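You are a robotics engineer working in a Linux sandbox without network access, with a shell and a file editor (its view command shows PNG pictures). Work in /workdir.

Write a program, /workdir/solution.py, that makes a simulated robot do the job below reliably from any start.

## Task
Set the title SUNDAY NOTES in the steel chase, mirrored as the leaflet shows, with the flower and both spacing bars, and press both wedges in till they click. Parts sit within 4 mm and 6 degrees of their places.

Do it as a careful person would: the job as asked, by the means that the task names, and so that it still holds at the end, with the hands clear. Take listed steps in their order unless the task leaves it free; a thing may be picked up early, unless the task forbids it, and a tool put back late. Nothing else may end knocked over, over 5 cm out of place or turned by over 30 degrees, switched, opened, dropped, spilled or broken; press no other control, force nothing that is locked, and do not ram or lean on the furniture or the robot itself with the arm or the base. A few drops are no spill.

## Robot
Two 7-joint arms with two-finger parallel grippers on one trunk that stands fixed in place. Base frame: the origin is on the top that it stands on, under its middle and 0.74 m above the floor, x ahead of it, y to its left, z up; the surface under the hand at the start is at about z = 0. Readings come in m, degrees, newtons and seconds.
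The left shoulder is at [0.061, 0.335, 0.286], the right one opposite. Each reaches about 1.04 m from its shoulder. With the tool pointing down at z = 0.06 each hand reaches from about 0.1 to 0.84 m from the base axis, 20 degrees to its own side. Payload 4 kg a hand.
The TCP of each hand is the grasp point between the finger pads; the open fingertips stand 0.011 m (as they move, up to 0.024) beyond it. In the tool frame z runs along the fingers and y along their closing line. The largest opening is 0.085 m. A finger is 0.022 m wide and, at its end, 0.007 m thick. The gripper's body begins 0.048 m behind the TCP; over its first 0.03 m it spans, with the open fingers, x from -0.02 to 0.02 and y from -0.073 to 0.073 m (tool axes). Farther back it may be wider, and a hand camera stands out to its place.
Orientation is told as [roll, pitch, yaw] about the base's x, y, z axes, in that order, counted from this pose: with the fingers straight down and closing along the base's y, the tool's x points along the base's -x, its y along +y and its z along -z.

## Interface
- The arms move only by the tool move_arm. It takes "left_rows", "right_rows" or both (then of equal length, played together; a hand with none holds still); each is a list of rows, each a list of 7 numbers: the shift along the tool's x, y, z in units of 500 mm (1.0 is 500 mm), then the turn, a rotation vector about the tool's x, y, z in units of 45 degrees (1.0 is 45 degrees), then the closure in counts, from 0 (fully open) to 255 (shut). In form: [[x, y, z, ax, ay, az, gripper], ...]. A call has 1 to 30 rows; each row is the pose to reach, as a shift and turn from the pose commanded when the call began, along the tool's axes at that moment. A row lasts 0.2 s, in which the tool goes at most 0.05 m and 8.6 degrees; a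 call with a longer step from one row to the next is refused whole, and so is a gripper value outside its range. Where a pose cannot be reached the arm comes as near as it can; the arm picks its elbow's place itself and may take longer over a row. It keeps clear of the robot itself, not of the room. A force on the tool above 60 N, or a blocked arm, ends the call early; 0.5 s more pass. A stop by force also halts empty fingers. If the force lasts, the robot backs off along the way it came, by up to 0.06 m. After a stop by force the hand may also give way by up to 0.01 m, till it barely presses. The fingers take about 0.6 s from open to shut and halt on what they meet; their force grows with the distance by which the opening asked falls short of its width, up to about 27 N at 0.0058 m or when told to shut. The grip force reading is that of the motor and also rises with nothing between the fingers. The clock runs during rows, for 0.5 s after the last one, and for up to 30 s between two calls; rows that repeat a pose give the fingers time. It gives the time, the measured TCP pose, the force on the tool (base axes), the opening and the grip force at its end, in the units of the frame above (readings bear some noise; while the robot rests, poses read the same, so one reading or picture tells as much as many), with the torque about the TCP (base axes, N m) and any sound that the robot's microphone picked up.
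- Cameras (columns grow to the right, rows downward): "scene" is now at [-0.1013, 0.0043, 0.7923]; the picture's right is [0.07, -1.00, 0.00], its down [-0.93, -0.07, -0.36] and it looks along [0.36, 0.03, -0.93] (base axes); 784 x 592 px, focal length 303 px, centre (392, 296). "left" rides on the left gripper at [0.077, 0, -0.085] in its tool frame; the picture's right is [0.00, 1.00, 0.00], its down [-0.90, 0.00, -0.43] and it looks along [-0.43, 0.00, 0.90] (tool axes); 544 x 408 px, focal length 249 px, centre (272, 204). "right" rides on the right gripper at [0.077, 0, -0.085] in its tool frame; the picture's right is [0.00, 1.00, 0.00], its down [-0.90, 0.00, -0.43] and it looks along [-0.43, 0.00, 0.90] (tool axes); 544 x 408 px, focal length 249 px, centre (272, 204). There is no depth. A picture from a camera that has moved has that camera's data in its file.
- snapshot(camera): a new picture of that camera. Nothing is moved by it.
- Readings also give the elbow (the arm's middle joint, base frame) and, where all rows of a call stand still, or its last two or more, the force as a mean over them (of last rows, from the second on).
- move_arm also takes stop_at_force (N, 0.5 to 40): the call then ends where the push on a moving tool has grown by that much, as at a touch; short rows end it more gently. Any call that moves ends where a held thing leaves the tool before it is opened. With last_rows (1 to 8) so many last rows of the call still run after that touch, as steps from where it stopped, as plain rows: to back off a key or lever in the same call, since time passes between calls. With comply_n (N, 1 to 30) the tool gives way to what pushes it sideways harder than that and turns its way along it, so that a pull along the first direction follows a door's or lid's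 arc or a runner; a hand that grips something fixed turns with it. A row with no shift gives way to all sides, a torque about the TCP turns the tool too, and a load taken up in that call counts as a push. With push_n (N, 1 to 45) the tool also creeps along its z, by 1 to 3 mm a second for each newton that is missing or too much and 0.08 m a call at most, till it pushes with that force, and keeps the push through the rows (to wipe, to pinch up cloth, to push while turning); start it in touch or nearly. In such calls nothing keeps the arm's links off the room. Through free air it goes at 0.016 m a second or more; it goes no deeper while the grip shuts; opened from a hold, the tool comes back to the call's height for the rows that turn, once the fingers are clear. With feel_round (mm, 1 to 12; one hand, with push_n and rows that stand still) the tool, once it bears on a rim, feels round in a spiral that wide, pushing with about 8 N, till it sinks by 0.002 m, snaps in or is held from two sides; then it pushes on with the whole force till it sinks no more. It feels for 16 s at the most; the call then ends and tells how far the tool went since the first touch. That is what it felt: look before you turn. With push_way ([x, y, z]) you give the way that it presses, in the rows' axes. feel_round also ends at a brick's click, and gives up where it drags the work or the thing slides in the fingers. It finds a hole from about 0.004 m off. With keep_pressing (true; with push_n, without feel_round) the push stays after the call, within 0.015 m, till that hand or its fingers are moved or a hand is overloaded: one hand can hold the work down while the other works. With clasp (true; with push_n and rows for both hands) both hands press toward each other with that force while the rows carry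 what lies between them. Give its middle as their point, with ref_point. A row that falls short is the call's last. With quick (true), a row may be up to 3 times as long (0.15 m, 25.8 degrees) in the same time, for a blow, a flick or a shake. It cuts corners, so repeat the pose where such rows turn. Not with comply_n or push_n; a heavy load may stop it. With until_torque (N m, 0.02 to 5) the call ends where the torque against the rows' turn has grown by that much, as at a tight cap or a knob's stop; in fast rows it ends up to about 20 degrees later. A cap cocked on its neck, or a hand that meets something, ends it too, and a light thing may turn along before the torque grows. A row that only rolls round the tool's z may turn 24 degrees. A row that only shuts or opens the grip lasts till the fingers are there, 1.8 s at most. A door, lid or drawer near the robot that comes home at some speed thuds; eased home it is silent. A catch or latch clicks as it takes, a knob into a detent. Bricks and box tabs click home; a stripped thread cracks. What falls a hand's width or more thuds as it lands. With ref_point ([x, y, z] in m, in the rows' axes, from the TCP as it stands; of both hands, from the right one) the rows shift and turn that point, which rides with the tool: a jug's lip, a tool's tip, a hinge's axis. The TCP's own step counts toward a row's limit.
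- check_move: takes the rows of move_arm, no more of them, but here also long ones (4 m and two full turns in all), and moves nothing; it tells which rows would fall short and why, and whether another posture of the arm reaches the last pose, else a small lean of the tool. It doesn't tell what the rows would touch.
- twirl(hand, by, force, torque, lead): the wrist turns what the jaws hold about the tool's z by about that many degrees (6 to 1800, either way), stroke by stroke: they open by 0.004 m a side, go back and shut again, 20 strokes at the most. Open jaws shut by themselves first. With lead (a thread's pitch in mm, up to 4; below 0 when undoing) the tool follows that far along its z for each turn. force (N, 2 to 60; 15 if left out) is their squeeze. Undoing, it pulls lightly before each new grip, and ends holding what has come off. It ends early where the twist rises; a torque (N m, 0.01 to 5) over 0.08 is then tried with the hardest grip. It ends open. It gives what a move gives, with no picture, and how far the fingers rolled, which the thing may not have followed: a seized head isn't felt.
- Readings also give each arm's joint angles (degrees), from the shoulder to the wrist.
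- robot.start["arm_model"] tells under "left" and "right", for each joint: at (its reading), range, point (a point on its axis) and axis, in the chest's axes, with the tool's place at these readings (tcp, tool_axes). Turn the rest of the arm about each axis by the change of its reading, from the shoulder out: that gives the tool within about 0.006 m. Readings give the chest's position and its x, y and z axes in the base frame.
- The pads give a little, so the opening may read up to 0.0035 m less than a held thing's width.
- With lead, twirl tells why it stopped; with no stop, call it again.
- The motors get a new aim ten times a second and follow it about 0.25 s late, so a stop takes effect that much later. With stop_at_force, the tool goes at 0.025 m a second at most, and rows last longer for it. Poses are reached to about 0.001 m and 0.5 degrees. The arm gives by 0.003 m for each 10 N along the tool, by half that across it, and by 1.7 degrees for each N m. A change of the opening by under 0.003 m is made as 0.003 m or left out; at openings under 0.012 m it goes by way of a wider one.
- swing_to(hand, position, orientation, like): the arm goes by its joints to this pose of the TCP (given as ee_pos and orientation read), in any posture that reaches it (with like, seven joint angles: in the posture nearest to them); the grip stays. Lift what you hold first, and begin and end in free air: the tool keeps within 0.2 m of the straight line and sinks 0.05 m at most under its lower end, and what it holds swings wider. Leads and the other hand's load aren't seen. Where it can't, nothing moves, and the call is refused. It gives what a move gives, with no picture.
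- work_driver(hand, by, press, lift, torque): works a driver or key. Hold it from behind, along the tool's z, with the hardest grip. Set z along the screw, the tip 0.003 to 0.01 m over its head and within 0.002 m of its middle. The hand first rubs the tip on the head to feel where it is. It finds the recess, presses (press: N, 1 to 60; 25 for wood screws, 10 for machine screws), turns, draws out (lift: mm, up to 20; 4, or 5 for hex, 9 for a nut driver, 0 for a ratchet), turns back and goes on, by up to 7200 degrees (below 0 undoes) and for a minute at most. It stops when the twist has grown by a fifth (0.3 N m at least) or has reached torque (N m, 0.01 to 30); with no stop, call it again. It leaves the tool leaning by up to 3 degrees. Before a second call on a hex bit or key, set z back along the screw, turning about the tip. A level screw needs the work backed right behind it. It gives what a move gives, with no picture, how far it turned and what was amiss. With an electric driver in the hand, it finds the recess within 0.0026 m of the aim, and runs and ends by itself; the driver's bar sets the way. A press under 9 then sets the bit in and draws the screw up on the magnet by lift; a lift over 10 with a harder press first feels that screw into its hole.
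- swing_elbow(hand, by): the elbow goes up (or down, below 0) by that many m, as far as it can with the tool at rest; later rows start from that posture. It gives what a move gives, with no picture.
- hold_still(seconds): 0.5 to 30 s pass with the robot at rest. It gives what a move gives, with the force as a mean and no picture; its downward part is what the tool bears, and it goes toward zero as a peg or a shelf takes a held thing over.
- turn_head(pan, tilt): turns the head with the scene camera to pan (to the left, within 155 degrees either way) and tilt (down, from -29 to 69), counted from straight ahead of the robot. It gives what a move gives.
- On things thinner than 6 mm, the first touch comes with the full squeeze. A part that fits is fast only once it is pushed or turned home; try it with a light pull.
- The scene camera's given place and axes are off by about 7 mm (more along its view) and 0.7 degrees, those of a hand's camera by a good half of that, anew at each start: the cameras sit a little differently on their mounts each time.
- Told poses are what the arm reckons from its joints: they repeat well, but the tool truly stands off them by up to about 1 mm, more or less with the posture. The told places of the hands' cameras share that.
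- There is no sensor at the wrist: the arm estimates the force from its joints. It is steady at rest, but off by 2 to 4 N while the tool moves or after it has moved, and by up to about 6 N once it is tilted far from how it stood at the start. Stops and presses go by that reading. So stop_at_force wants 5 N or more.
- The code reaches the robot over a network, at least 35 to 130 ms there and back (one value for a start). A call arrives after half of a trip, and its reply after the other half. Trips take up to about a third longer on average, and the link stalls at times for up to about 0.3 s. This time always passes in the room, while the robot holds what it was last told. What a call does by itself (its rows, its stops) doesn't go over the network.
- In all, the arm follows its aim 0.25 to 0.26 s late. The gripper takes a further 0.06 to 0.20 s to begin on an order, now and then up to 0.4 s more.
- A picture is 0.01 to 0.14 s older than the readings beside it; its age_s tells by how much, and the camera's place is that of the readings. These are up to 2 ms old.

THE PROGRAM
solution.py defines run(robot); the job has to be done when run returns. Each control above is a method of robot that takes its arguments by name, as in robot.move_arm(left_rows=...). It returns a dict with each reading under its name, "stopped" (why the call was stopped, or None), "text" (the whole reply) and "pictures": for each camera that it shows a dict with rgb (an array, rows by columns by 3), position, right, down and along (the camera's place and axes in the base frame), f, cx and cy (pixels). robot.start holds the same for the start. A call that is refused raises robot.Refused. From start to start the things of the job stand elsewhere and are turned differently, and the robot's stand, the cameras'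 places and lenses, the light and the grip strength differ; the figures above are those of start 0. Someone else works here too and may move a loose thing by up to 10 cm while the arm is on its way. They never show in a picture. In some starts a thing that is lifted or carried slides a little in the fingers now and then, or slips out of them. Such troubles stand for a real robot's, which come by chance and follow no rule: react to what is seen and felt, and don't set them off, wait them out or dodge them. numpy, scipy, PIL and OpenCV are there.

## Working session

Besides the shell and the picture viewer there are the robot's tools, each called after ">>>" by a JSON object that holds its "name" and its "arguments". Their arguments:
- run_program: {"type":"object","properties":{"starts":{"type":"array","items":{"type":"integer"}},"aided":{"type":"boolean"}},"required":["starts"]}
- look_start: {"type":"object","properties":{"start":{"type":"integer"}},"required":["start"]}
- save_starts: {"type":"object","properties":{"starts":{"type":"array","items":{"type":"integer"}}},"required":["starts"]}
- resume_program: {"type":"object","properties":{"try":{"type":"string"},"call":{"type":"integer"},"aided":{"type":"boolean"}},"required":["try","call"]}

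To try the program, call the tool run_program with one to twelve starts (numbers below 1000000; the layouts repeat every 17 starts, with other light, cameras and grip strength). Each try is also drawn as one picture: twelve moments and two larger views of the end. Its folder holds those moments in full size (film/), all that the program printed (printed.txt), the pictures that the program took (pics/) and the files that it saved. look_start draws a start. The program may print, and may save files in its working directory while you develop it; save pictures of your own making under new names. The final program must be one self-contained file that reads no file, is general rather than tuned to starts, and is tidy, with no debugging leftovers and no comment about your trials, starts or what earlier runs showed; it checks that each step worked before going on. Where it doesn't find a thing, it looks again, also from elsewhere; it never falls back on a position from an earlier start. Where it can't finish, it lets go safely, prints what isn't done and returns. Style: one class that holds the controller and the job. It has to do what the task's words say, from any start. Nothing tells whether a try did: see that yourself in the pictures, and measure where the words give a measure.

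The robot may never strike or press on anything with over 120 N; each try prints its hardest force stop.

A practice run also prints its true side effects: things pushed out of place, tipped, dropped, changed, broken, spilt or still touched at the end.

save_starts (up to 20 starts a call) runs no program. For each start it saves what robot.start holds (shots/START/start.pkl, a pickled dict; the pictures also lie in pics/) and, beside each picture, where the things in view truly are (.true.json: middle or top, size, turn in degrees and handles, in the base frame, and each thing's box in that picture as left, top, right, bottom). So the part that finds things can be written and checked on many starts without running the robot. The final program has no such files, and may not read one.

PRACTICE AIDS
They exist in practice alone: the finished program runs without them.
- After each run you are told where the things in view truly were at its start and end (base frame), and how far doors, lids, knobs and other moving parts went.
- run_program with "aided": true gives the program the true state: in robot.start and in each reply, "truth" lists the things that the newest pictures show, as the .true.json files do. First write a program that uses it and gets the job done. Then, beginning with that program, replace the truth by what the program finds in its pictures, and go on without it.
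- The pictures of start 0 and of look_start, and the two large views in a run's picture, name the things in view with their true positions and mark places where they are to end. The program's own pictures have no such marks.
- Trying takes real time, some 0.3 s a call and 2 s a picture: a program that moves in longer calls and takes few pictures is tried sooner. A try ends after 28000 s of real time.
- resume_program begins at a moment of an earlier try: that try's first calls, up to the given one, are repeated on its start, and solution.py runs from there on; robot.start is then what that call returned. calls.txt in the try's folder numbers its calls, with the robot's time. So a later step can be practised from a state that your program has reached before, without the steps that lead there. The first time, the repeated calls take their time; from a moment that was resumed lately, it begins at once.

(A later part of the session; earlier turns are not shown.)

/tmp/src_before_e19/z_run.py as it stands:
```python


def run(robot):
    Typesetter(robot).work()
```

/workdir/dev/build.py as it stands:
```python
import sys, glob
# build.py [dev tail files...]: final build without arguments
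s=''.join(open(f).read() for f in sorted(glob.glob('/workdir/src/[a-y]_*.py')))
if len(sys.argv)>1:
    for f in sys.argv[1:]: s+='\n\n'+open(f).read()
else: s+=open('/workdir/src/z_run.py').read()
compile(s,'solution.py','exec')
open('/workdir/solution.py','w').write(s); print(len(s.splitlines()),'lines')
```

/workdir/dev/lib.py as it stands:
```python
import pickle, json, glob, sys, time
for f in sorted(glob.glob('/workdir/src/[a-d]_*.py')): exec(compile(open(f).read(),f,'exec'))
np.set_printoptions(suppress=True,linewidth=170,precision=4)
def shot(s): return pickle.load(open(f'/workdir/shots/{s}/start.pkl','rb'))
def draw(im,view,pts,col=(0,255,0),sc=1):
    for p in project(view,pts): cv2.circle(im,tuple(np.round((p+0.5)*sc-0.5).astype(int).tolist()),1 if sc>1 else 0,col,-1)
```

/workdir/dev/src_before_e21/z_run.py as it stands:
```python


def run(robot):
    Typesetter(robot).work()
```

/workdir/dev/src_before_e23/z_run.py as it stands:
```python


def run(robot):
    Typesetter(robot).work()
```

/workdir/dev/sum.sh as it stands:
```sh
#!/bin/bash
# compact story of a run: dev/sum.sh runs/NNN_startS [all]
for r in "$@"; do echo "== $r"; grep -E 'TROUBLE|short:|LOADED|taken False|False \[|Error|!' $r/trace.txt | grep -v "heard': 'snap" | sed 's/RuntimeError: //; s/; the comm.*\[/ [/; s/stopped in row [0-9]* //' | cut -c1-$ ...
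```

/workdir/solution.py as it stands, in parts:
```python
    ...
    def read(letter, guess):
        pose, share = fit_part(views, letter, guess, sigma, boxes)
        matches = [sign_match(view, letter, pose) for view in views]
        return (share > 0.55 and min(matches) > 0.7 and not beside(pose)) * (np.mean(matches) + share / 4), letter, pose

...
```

```bash
cd /workdir && grep -h ' push ' runs/058_*/trace.txt | cut -c1-80; python dev/t50.py 058; N=8 W=230 dev/sum.sh runs/058_start263 runs/058_start266; grep -h -B4 -A1 ' push ' runs/058_start191/trace.txt | cut -c1-150
```

```text
 700    push 20 z 61.5 [-4.2  4.  19.1] lean 0
 781    push 20 z 61.7 [-5.6  4.9 20.6] lean 0
 673    push 20 z 62.2 [-5.1 -7.6 20.3] lean 0
 764    push 20 z 61.5 [ 0.  4. 20.] lean 0
 748    push 20 z 61.9 [-2.2 -5.5 20.4] lean 0
 850    push 20 z 61.6 [-1.1 -5.2 19.4] lean 0
 663    push 20 z 61.7 [-4.3  1.6 19.8] lean 0
 781    push 20 z 61.6 [-2.9  1.  20.2] lean 0
 892    push 20 z 61.7 [-4.2  1.5 19.6] lean 0
 982    push 20 z 61.6 [-6.6  5.6 19.7] lean 0
 924    push 20 z 61.9 [-3.8 -7.  20.4] lean 0
1029    push 20 z 61.9 [-1.5 -5.6 20.1] lean 0
 808    push 20 z 61.8 [-7.6  3.7 20.6] lean 0
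 886    push 20 z 62.0 [-5.   3.5 19.6] lean 0
 731    push 20 z 61.8 [-3.3  1.8 19.4] lean 0
 868    push 20 z 62.0 [-0.9  2.8 20.4] lean 0
 676    push 20 z 62.0 [-2.6 -5.5 19.4] lean 0
 808    push 20 z 61.9 [-2.7 -4.8 20.5] lean 0
 628    push 20 z 61.5 [-4.9 -3.6 20.6] lean 0
 714    push 20 z 61.5 [-3.7  0.4 20.1] lean 0
 781    push 20 z 61.7 [-3.5 -9.1 20.7] lean 0
 875    push 20 z 61.7 [-2.4 -6.6 19.1] lean 0
 740    push 20 z 62.3 [-9.2 -4.4 19.9] lean 0
 864    push 20 z 62.5 [-5.3 -1.3 19.9] lean 0
4362 [0.0012 0.0031 0.0041 0.0079 0.0623]
start199  624  left dev 62 n 20 from [  5.  50. -14.  97.  -2.  66. -21.] pred [  94.   41.   13.  115.   70.   44. -146.] act [ 106.   44.   31.  116.   60.   34. -138.] maxq4 130 minq2 15 minq6 35 False
start263  482 right dev 42 n 2 from [ 82.  68.  32.  26. -39.  91. -80.] pred [ 94.  63.  37.  49. -32.  76. -77.] act [ 89.  65.  36.  39. -37.  84. -77.] maxq4 49 minq2 63 minq6 76 True
start199  626  left dev 41 n 4 from [ 106.   44.   31.  116.   60.   34. -138.] pred [ 108.   59.   35.  112.   66.   29. -151.] act [ 102.   56.   26.  112.   73.   36. -157.] maxq4 113 minq2 49 minq6 29 False
start199  755  left dev 39 n 8 from [ 102.   58.   22.  112.   74.   38. -159.] pred [ 54.  40. -15.  88.  24.  52. -80.] act [ 46.  42. -29.  88.  35.  55. -88.] maxq4 112 minq2 38 minq6 37 False
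start262  643  left dev 37 n 6 from [ 17.  42. -11.  97.  45.  -6. -32.] pred [  5.  74. -35.  66. 105. -15. -53.] act [  9.  72. -24.  66.  95. -21. -51.] maxq4 94 minq2 47 minq6 -15 False
start199  745  left dev 34 n 20 from [ 34.  67. -16.  53.  -8.  87. -40.] pred [  95.   35.   14.  110.   67.   52. -135.] act [ 102.   36.   25.  111.   62.   46. -132.] maxq4 110 minq2 25 minq6 51 False
start263  475 right dev 32 n 2 from [ 82.  68.  32.  25. -39.  91. -80.] pred [ 93.  63.  37.  50. -33.  76. -80.] act [ 89.  64.  36.  41. -37.  82. -78.] maxq4 50 minq2 63 minq6 76 True
start198  682 right dev 30 n 8 from [ 38.  43. -42. 102.  45.  68. -11.] pred [ 15.  30. -34. 138. 109.  11. -60.] act [  9.  33. -43. 138. 103.  17. -54.] maxq4 138 minq2 29 minq6 11 False
start260  588  left dev 30 n 7 from [ 76.  57.  32. 127. -64. -35. -12.] pred [  94.   59.   23.  109. -129.  -51.   27.] act [  89.   58.   16.  109. -124.  -55.   23.] maxq4 125 minq2 56 minq6 -52 False
start263  499 right dev 27 n 7 from [ 93.  58.  34.  64. -42.  62. -70.] pred [ 95.  61.  35.  64. -41.  59. -72.] act [ 93.  58.  34.  64. -42.  62. -70.] maxq4 64 minq2 59 minq6 59 True
start260  477  left dev 27 n 20 from [  97.   62.   25.  107.   46.   50. -151.] pred [ 15.  35. -45. 107.  31.  51. -15.] act [ 11.  38. -51. 107.  36.  54. -20.] maxq4 134 minq2 23 minq6 6 False
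start261  970 right dev 25 n 8 from [ 103.   28.   25.  129.   19.   14. -160.] pred [  31.   35.  -28.  110.   -7.   40. -109.] act [  36.   34.  -19.  110.  -14.   42. -102.] maxq4 129 minq2 25 minq6 14 False
start262  645  left dev 24 n 2 from [  9.  72. -24.  66.  95. -21. -51.] pred [ 16.  78. -13.  46. 108. -29. -75.] act [ 19.  77.  -3.  46.  98. -34. -74.] maxq4 57 minq2 74 minq6 -29 False
start266  744 right dev 22 n 8 from [ 17.  23. -41. 135.  73.  24.  60.] pred [ -9.  56. -61. 103.  34.  56. 117.] act [-10.  58. -65. 103.  38.  58. 113.] maxq4 136 minq2 23 minq6 23 False
start269  679 right dev 22 n 13 from [ 60.  37.  25. 103.   7.  46.  46.] pred [ 14.  30.   1. 126. -56.  18. 129.] act [  8.  30.  -7. 126. -47.  15. 121.] maxq4 126 minq2 12 minq6 18 False
start263  664  left dev 21 n 8 from [ 38.  24.   0. 135.  52.   3.  30.] pred [ 32.  44. -27.  90.  32.  70.  48.] act [ 36.  43. -21.  90.  28.  69.  52.] maxq4 135 minq2 24 minq6 3 False
start261  795 right dev 20 n 7 from [  83.   29.    1.  130.   17.   39. -161.] pred [  84.   33.    3.  133.   19.   32. -163.] act [  88.   34.   10.  133.   13.   31. -155.] maxq4 133 minq2 30 minq6 32 False
start191  656  left dev 19 n 20 from [  16.   44.   12.  115. -114.   25.  -44.] pred [  46.   70.   37.   64.  -22.  109. -159.] act [  49.   72.   42.   64.  -25.  111. -156.] maxq4 115 minq2 37 minq6 16 False
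start263  498 right dev 18 n 4 from [ 75.  62.  23.  59. -53.  73. -53.] pred [ 96.  59.  37.  64. -41.  62. -72.] act [ 93.  58.  34.  64. -42.  62. -70.] maxq4 64 minq2 58 minq6 62 False
start197  689 right dev 15 n 8 from [ 56.  74. -16.  17.  25.  91.   1.] pred [ 60.  49.   7.  95.  40.   4. -35.] act [ 57.  49.   2.  95.  58.   6. -51.] maxq4 95 minq2 47 minq6 4 False
start265  643 right dev 14 n 8 from [ 56.  74. -13.  18.  22.  91.   1.] pred [ 60.  49.   7.  95.  36.   4. -31.] act [ 58.  49.   3.  95.  58.   6. -52.] maxq4 95 minq2 47 minq6 4 False
start261  996 right dev 14 n 4 from [  99.   53.    6.  114.   46.   60. -164.] pred [  99.   55.    7.  113.   46.   58. -165.] act [ 101.   55.   10.  114.   44.   56. -163.] maxq4 114 minq2 53 minq6 58 False
start260  586  left dev 12 n 20 from [18. 87.  8. 24. -4. 10. -6.] pred [ 74.  56.  30. 127. -65. -37. -10.] act [ 76.  57.  32. 127. -64. -35. -12.] maxq4 128 minq2 55 minq6 -46 False
start263   54 right dev 12 n 8 from [ 60.  21.  -6. 132.  53.  17.  65.] pred [  8.  48. -46. 104.  18.  46. 122.] act [  6.  49. -49. 104.  21.  47. 120.] maxq4 132 minq2 21 minq6 17 False
start198  699 right dev 12 n 20 from [  9.  33. -43. 138. 103.  17. -54.] pred [ 51.  45. -49. 117.  78.  70.  33.] act [ 49.  46. -52. 117.  79.  73.  32.] maxq4 138 minq2 30 minq6 13 False
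nearest wall
start260   15 right dev 1 n 1 min pred -2 end pred -2 act -2 [ -2.   5.  -3.  62.   0. 110. 120.]
start260   16 right dev 2 n 1 min pred -0 end pred -0 act -0 [  0.   6.  -5.  66.   1. 105. 116.]
start260   16 right dev 2 n 1 min pred 2 end pred 2 act 2 [  3.   7.  -6.  69.   1. 101. 111.]
start260   21 right dev 3 n 20 min pred 5 end pred 94 act 96 [32. 50. -4. 54.  3. 77. 55.]
start269   23 right dev 3 n 20 min pred 7 end pred 103 act 104 [31. 53. -3. 46.  2. 81. 57.]
start262   28 right dev 6 n 20 min pred 11 end pred 94 act 96 [33. 39. -7. 74.  5. 67. 49.]
start260  614 right dev 1 n 20 min pred 11 end pred 101 act 100 [ 34.  42. -20.  83.  16.  58.  63.]
start262  428 right dev 5 n 20 min pred 12 end pred 102 act 103 [ 51.  30. -39.  94.  20.  63.  84.]
start265  668  left dev 1 n 2 min pred 14 end pred 14 act 13 [ -9.  62.  -6.  59. -11.  90. -27.]
start269  379 right dev 3 n 20 min pred 14 end pred 102 act 101 [ 25.  61.  19.  52.  -7.  58. -44.]
start191   29 right dev 2 n 20 min pred 14 end pred 98 act 98 [33. 39. -6. 74.  4. 67. 50.]
start260  298 right dev 3 n 20 min pred 16 end pred 81 act 80 [ 18.  60.  14.  55. -13.  36.  -0.]
start197  716  left dev 5 n 2 min pred 19 end pred 19 act 19 [-11.  62. -10.  61.  -9.  88. -30.]
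start262   93 right dev 2 n 6 min pred 19 end pred 23 act 25 [  6.  21. -11. 120. -26.  37. 125.]
start262  592 right dev 1 n 20 min pred 20 end pred 143 act 143 [ 54.  45. -24.  78.  18.  61. -12.]
start262  109 right dev 1 n 14 min pred 20 end pred 107 act 107 [ 52.  30.  26. 108. -18.  45.  56.]
start262   94 right dev 1 n 2 min pred 22 end pred 22 act 21 [  3.  31. -16. 124. -30.  23. 131.]
start265  669  left dev 0 n 1 min pred 23 end pred 23 act 23 [ -9.  62.  -6.  63. -12.  86. -28.]
start265  671  left dev 4 n 7 min pred 25 end pred 37 act 37 [ -9.  62.  -8.  67. -11.  81. -28.]
start197  718  left dev 1 n 1 min pred 27 end pred 27 act 26 [-11.  62. -10.  63. -10.  86. -30.]
[(0.01, np.int64(5)), (0.02, np.int64(12)), (0.03, np.int64(15)), (0.04, np.int64(23)), (0.05, np.int64(43)), (0.06, np.int64(54)), (0.08, np.int64(83)), (1, np.int64(2477))]
== runs/058_start263
 347    ! move_arm (right hand): the force on the tool changed by as muc 
     short: [  0.2 -19.5 -19.6] [ 89.   64.4  36.   40.6 -37.4  82.5 -77.7] [ 0.2 -1.4  0.7] [('right hand out of reach, approached as far as the arm can', 'row 2 (row 2: the arm would meet the other arm; short by 0.028 m and 5.0 
 475 TROUBLE the arm fell short ['advance', 'take', 'take', 'go']
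     short: [  3.5 -21.  -20. ] [ 88.6  65.1  35.9  38.6 -37.1  83.8 -77.2] [ 1.9 -1.   2.4] [('right hand out of reach, approached as far as the arm can', 'row 2 (row 2: the arm would meet the other arm; short by 0.029 m and 6.0 
 482 TROUBLE the arm fell short ['advance', 'take', 'take', 'go']
     short: [  3.    0.3 -30.2] [ 92.8  58.4  34.4  64.5 -41.8  62.1 -69.8] [ 0.9 -1.4  2.7] [('right hand out of reach, approached as far as the arm can', "row 1 (row 1: the arm would meet the robot's body; short by 0.004 m and 0
 499 TROUBLE the arm fell short ['advance', 'take', 'take', 'go']
 729    ! move_arm (left hand): the force on the tool changed by as much 
== runs/058_start266
     short: [-0.1 -5.5 -0.5] [ 60.4  63.7 -22.   57.2  24.9  82.6   8.2] [-6.   0.4  2.4] []
 202 TROUBLE the arm fell short ['advance', 'set_part', 'guide']
     short: [ 5.2 -0.3 -1.7] [ 56.8  51.  -29.1  85.4  29.8  44.7  -5.3] [-1.9  7.7 -1.8] []
 726   taken False v96 [295.7 -61.3  18.6] tilt 0.0 width 46.1
 684   v88 chase [-0.4 -0.8 -0.7] -0.06
 686     at [-0.6 -0.2 24.2] [ 0.2 -0.1  0. ] force [ 0.2 -0.2  0.8]
 688     at [-0.4  0.1  1.1] [ 0.2 -0.1  0. ] force [-0.2 -0.7  0.9]
 690   let go [-0.4  0.1  1.1] [ 0.2 -0.1  0. ] force [-0.2 -0.7  0.9]
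 700    push 20 z 61.5 [-4.2  4.  19.1] lean 0
 700    ! move_arm  {'heard': 'snap'}
--
 766   v97 chase [-0.4 -0.4 -0.6] 0.02
 767     at [-0.2 -0.2 23.3] [-0.2 -0.1 -0. ] force [ 0.5 -1.6  1.5]
 770     at [-1.  -0.5  1.5] [-0.2  0.1 -0. ] force [-0.9 -2.3  2.8]
 772   let go [-1.  -0.5  1.5] [-0.2  0.1 -0. ] force [-0.9 -2.3  2.8]
 781    push 20 z 61.7 [-5.6  4.9 20.6] lean 0
 781    ! move_arm  {'heard': 'snap'}
```

```bash
cd /workdir && awk '($1>=178 && $1<=250) || /short:/' runs/058_start266/trace.txt | cut -c1-170 | head -40; awk '$1>=700 && $1<=760' runs/058_start266/trace.txt | cut -c1-190
```

```text
 183 take D right [-273.1   53.4   14.8] SET lean 20 cost 2.2
 183   v26: wedge wedge? * O block? A Y D bar bar? block? T S bar? block?
 190   taken True v27 [306.5 424.7  14.8] tilt 0.0 width 32.0
 197   v28 load moved [ 0.5 -0.1  1. ] [-0.  -0.1  0. ]
 197   v28 chase [-0.2  0.  -0.1] -0.10
     short: [-0.1 -5.5 -0.5] [ 60.4  63.7 -22.   57.2  24.9  82.6   8.2] [-6.   0.4  2.4] []
 202 TROUBLE RuntimeError: the arm fell short ['advance', 'set_part', 'guide']
 211   put aside [ 70.  140.   11.5]
 215   v29 chase [-0.6 -0.3  0.2] 0.17
 215 inspect v29 3 -> 3 [] worst mm 1.0 yaw 0.9 share 0.81 match 0.86
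 220 take D right [ 71.  140.1  11.3] SET lean 0 cost 0.4
 220   v30: wedge wedge? * O block? A Y bar bar? block? T S bar? block? D
 228   taken True v31 [395.   80.9  10.8] tilt 0.0 width 32.0
 231   v32 load moved [ 1.2 -0.1  0. ] [ 0.1 -1.3 -0.2]
 231   v32 chase [-0.3 -0.  -0.2] 0.03
 239   let go [-0.3 -0.1  0.8] [-0.3  0.1  0. ] force [-1.5 -2.6 -2.8]
 239   v33 sits D True [-1.4 -0.   0.7] [ 0.3 -1.1 -0.2] 0.98 0.78
 245 take A right [-229.9  -41.4   15.3] MOVE lean 15 cost 0.7
 245   v34: wedge wedge? * O block? A Y bar bar? block? T S bar? block?
     short: [ 5.2 -0.3 -1.7] [ 56.8  51.  -29.1  85.4  29.8  44.7  -5.3] [-1.9  7.7 -1.8] []
 704 take wedge right [139.7  70.7   9.5] ROLL lean 35 cost 2.1
 704   v94: wedge wedge
 711   taken True v95 [326.8  10.3   8.9] tilt 0.0 width 29.9
 723   put aside [210.  35.  22.]
 726 take wedge right [210.  35.  22.] SET lean 10 cost 1.3
 726   v96: wedge wedge block?
 726   taken False v96 [295.7 -61.3  18.6] tilt 0.0 width 46.1
 726 examine block [-66.3 -13.3  14.3] 0
 732   v97: wedge wedge
 732 examine wedge [211.3  39.8  18.9] 0
 736   v98: wedge wedge
 744   PUZZLE v98-101 wedge -> wedge True [209.6  34.7  21.8] [0.0, 0.0, 1.0] tilt 0 ('true', 'wedge', array([209.9,  35.1,  22.4]), 0) cpu 3
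 754 take wedge right [209.6  34.7  21.8] SET lean 0 cost 1.7
 754   v102: wedge wedge block?
```

```bash
cd /workdir && python dev/build.py && wc -l solution.py && awk 'length>120' solution.py | head && python -c "import ast;ast.parse(open('solution.py').read());print('ok')" && grep -n -i -E "truth|start [0-9]|trial|debug|open\(|pickle|imwrite|save" solution.py | head -20; cp solution.py dev/final_candidate2.py; diff dev/final_candidate1.py solution.py
```

```text
2090 lines
2090 solution.py
ok
392c392
<     for lean in (0, 10, -10, 20, -20):
---
>     for lean, room in ((0, 0.002), (10, 0.002), (-10, 0.003), (20, 0.001), (-20, 0.002)):
396,397c396,397
<             low = 0.019 if kind == 'wedge' else 0.013 if slot[1, 3] > 0 else 0.0148
<             grasps += grasps_on(kind, np.eye(4), [lean], low, HALF_SIZES[kind][0] - FINGER_WIDTH / 2 - 0.001)
---
>             low, room = (0.019, 0.001) if kind == 'wedge' else (0.013 if slot[1, 3] > 0 else 0.0148, room)
>             grasps += grasps_on(kind, np.eye(4), [lean], low, HALF_SIZES[kind][0] - FINGER_WIDTH / 2 - room)
744c744
<     least = {'bar': (0.0013, 0.003, 0.003), 'wedge': 0.002 if abs(pose[2, 2]) < 0.96 else 0.01}.get(kind, 0.0013)
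---
>     least = {'bar': 0.003, 'wedge': 0.002 if abs(pose[2, 2]) < 0.96 else 0.01}.get(kind, 0.0013)
791a792,798
> def upside_down(view, kind, pose, boxes):
>     """Whether a block's sign fits a picture better with a half turn; an N differs by one serif only."""
>     fits = [fit_part([view], kind, guess, looseness(guess, 0.002, 0.03), boxes) for guess in pose @ turn('z', [0, 180])]
>     merit, rival = (sign_match(view, kind, fit) + share / 4 for fit, share in fits)
>     return rival > merit + 0.008
> 
> 
939a947,951
>     def read(letter, guess):
>         pose, share = fit_part(views, letter, guess, sigma, boxes)
>         matches = [sign_match(view, letter, pose) for view in views]
>         return (share > 0.55 and min(matches) > 0.7 and not beside(pose)) * (np.mean(matches) + share / 4), letter, pose
> 
944,947c956,959
<         for letter, guess in read_sign(views[0], pose[:3, 3], max(0.024, pose[2, 3] + 0.0105)):
<             upright, share = fit_part(views, letter, guess, sigma, boxes)
<             if share > 0.55 and not beside(upright) and min(sign_match(view, letter, upright) for view in views) > 0.7:
<                 return letter, levelled(letter, upright)
---
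>         signs = [read(*guess) for guess in read_sign(views[0], pose[:3, 3], max(0.024, pose[2, 3] + 0.0105))]
>         match, letter, upright = max(signs, key=lambda sign: sign[0], default=(0, None, None))
>         if match:
>             return letter, levelled(letter, upright)
1849c1861,1868
<         """Presses the wedge that stands in the next slot, harder each time, till it has clicked."""
---
>         """Presses the wedge that stands in the next slot, harder each time, till it has clicked.
> 
>         The fingers stand upright if the arm can reach like that, since an edge of theirs tends to tip the wedge.
>         """
>         top = self.chase @ SLOTS[self.seated][1] @ shift(z=HALF_SIZES['wedge'][2])
>         heading = turn('z', yaw_of(self.aim[hand] @ FINGERS_DOWN))
>         tool = frame(at=top[:3, 3]) @ heading @ FINGERS_DOWN @ shift(z=-tip_reach(0.012))
>         self.sweep_to(hand, shift(z=0.015) @ tool, [shift(z=-0.005) @ tool])
1851c1870
<             self.press(hand, self.chase @ SLOTS[self.seated][1] @ shift(z=HALF_SIZES['wedge'][2]), force)
---
>             self.press(hand, top, force)
1889c1908,1909
<         return share > 0.45 and near(seat @ shift(y=out), pose, 0.0035, 5) and sign_match(view, kind, pose) > 0.5
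---
>         return share > 0.45 and near(seat @ shift(y=out), pose, 0.0035, 5) and sign_match(view, kind, pose) > 0.5 \
>             and not (kind == 'N' and upside_down(view, kind, pose, boxes))
```

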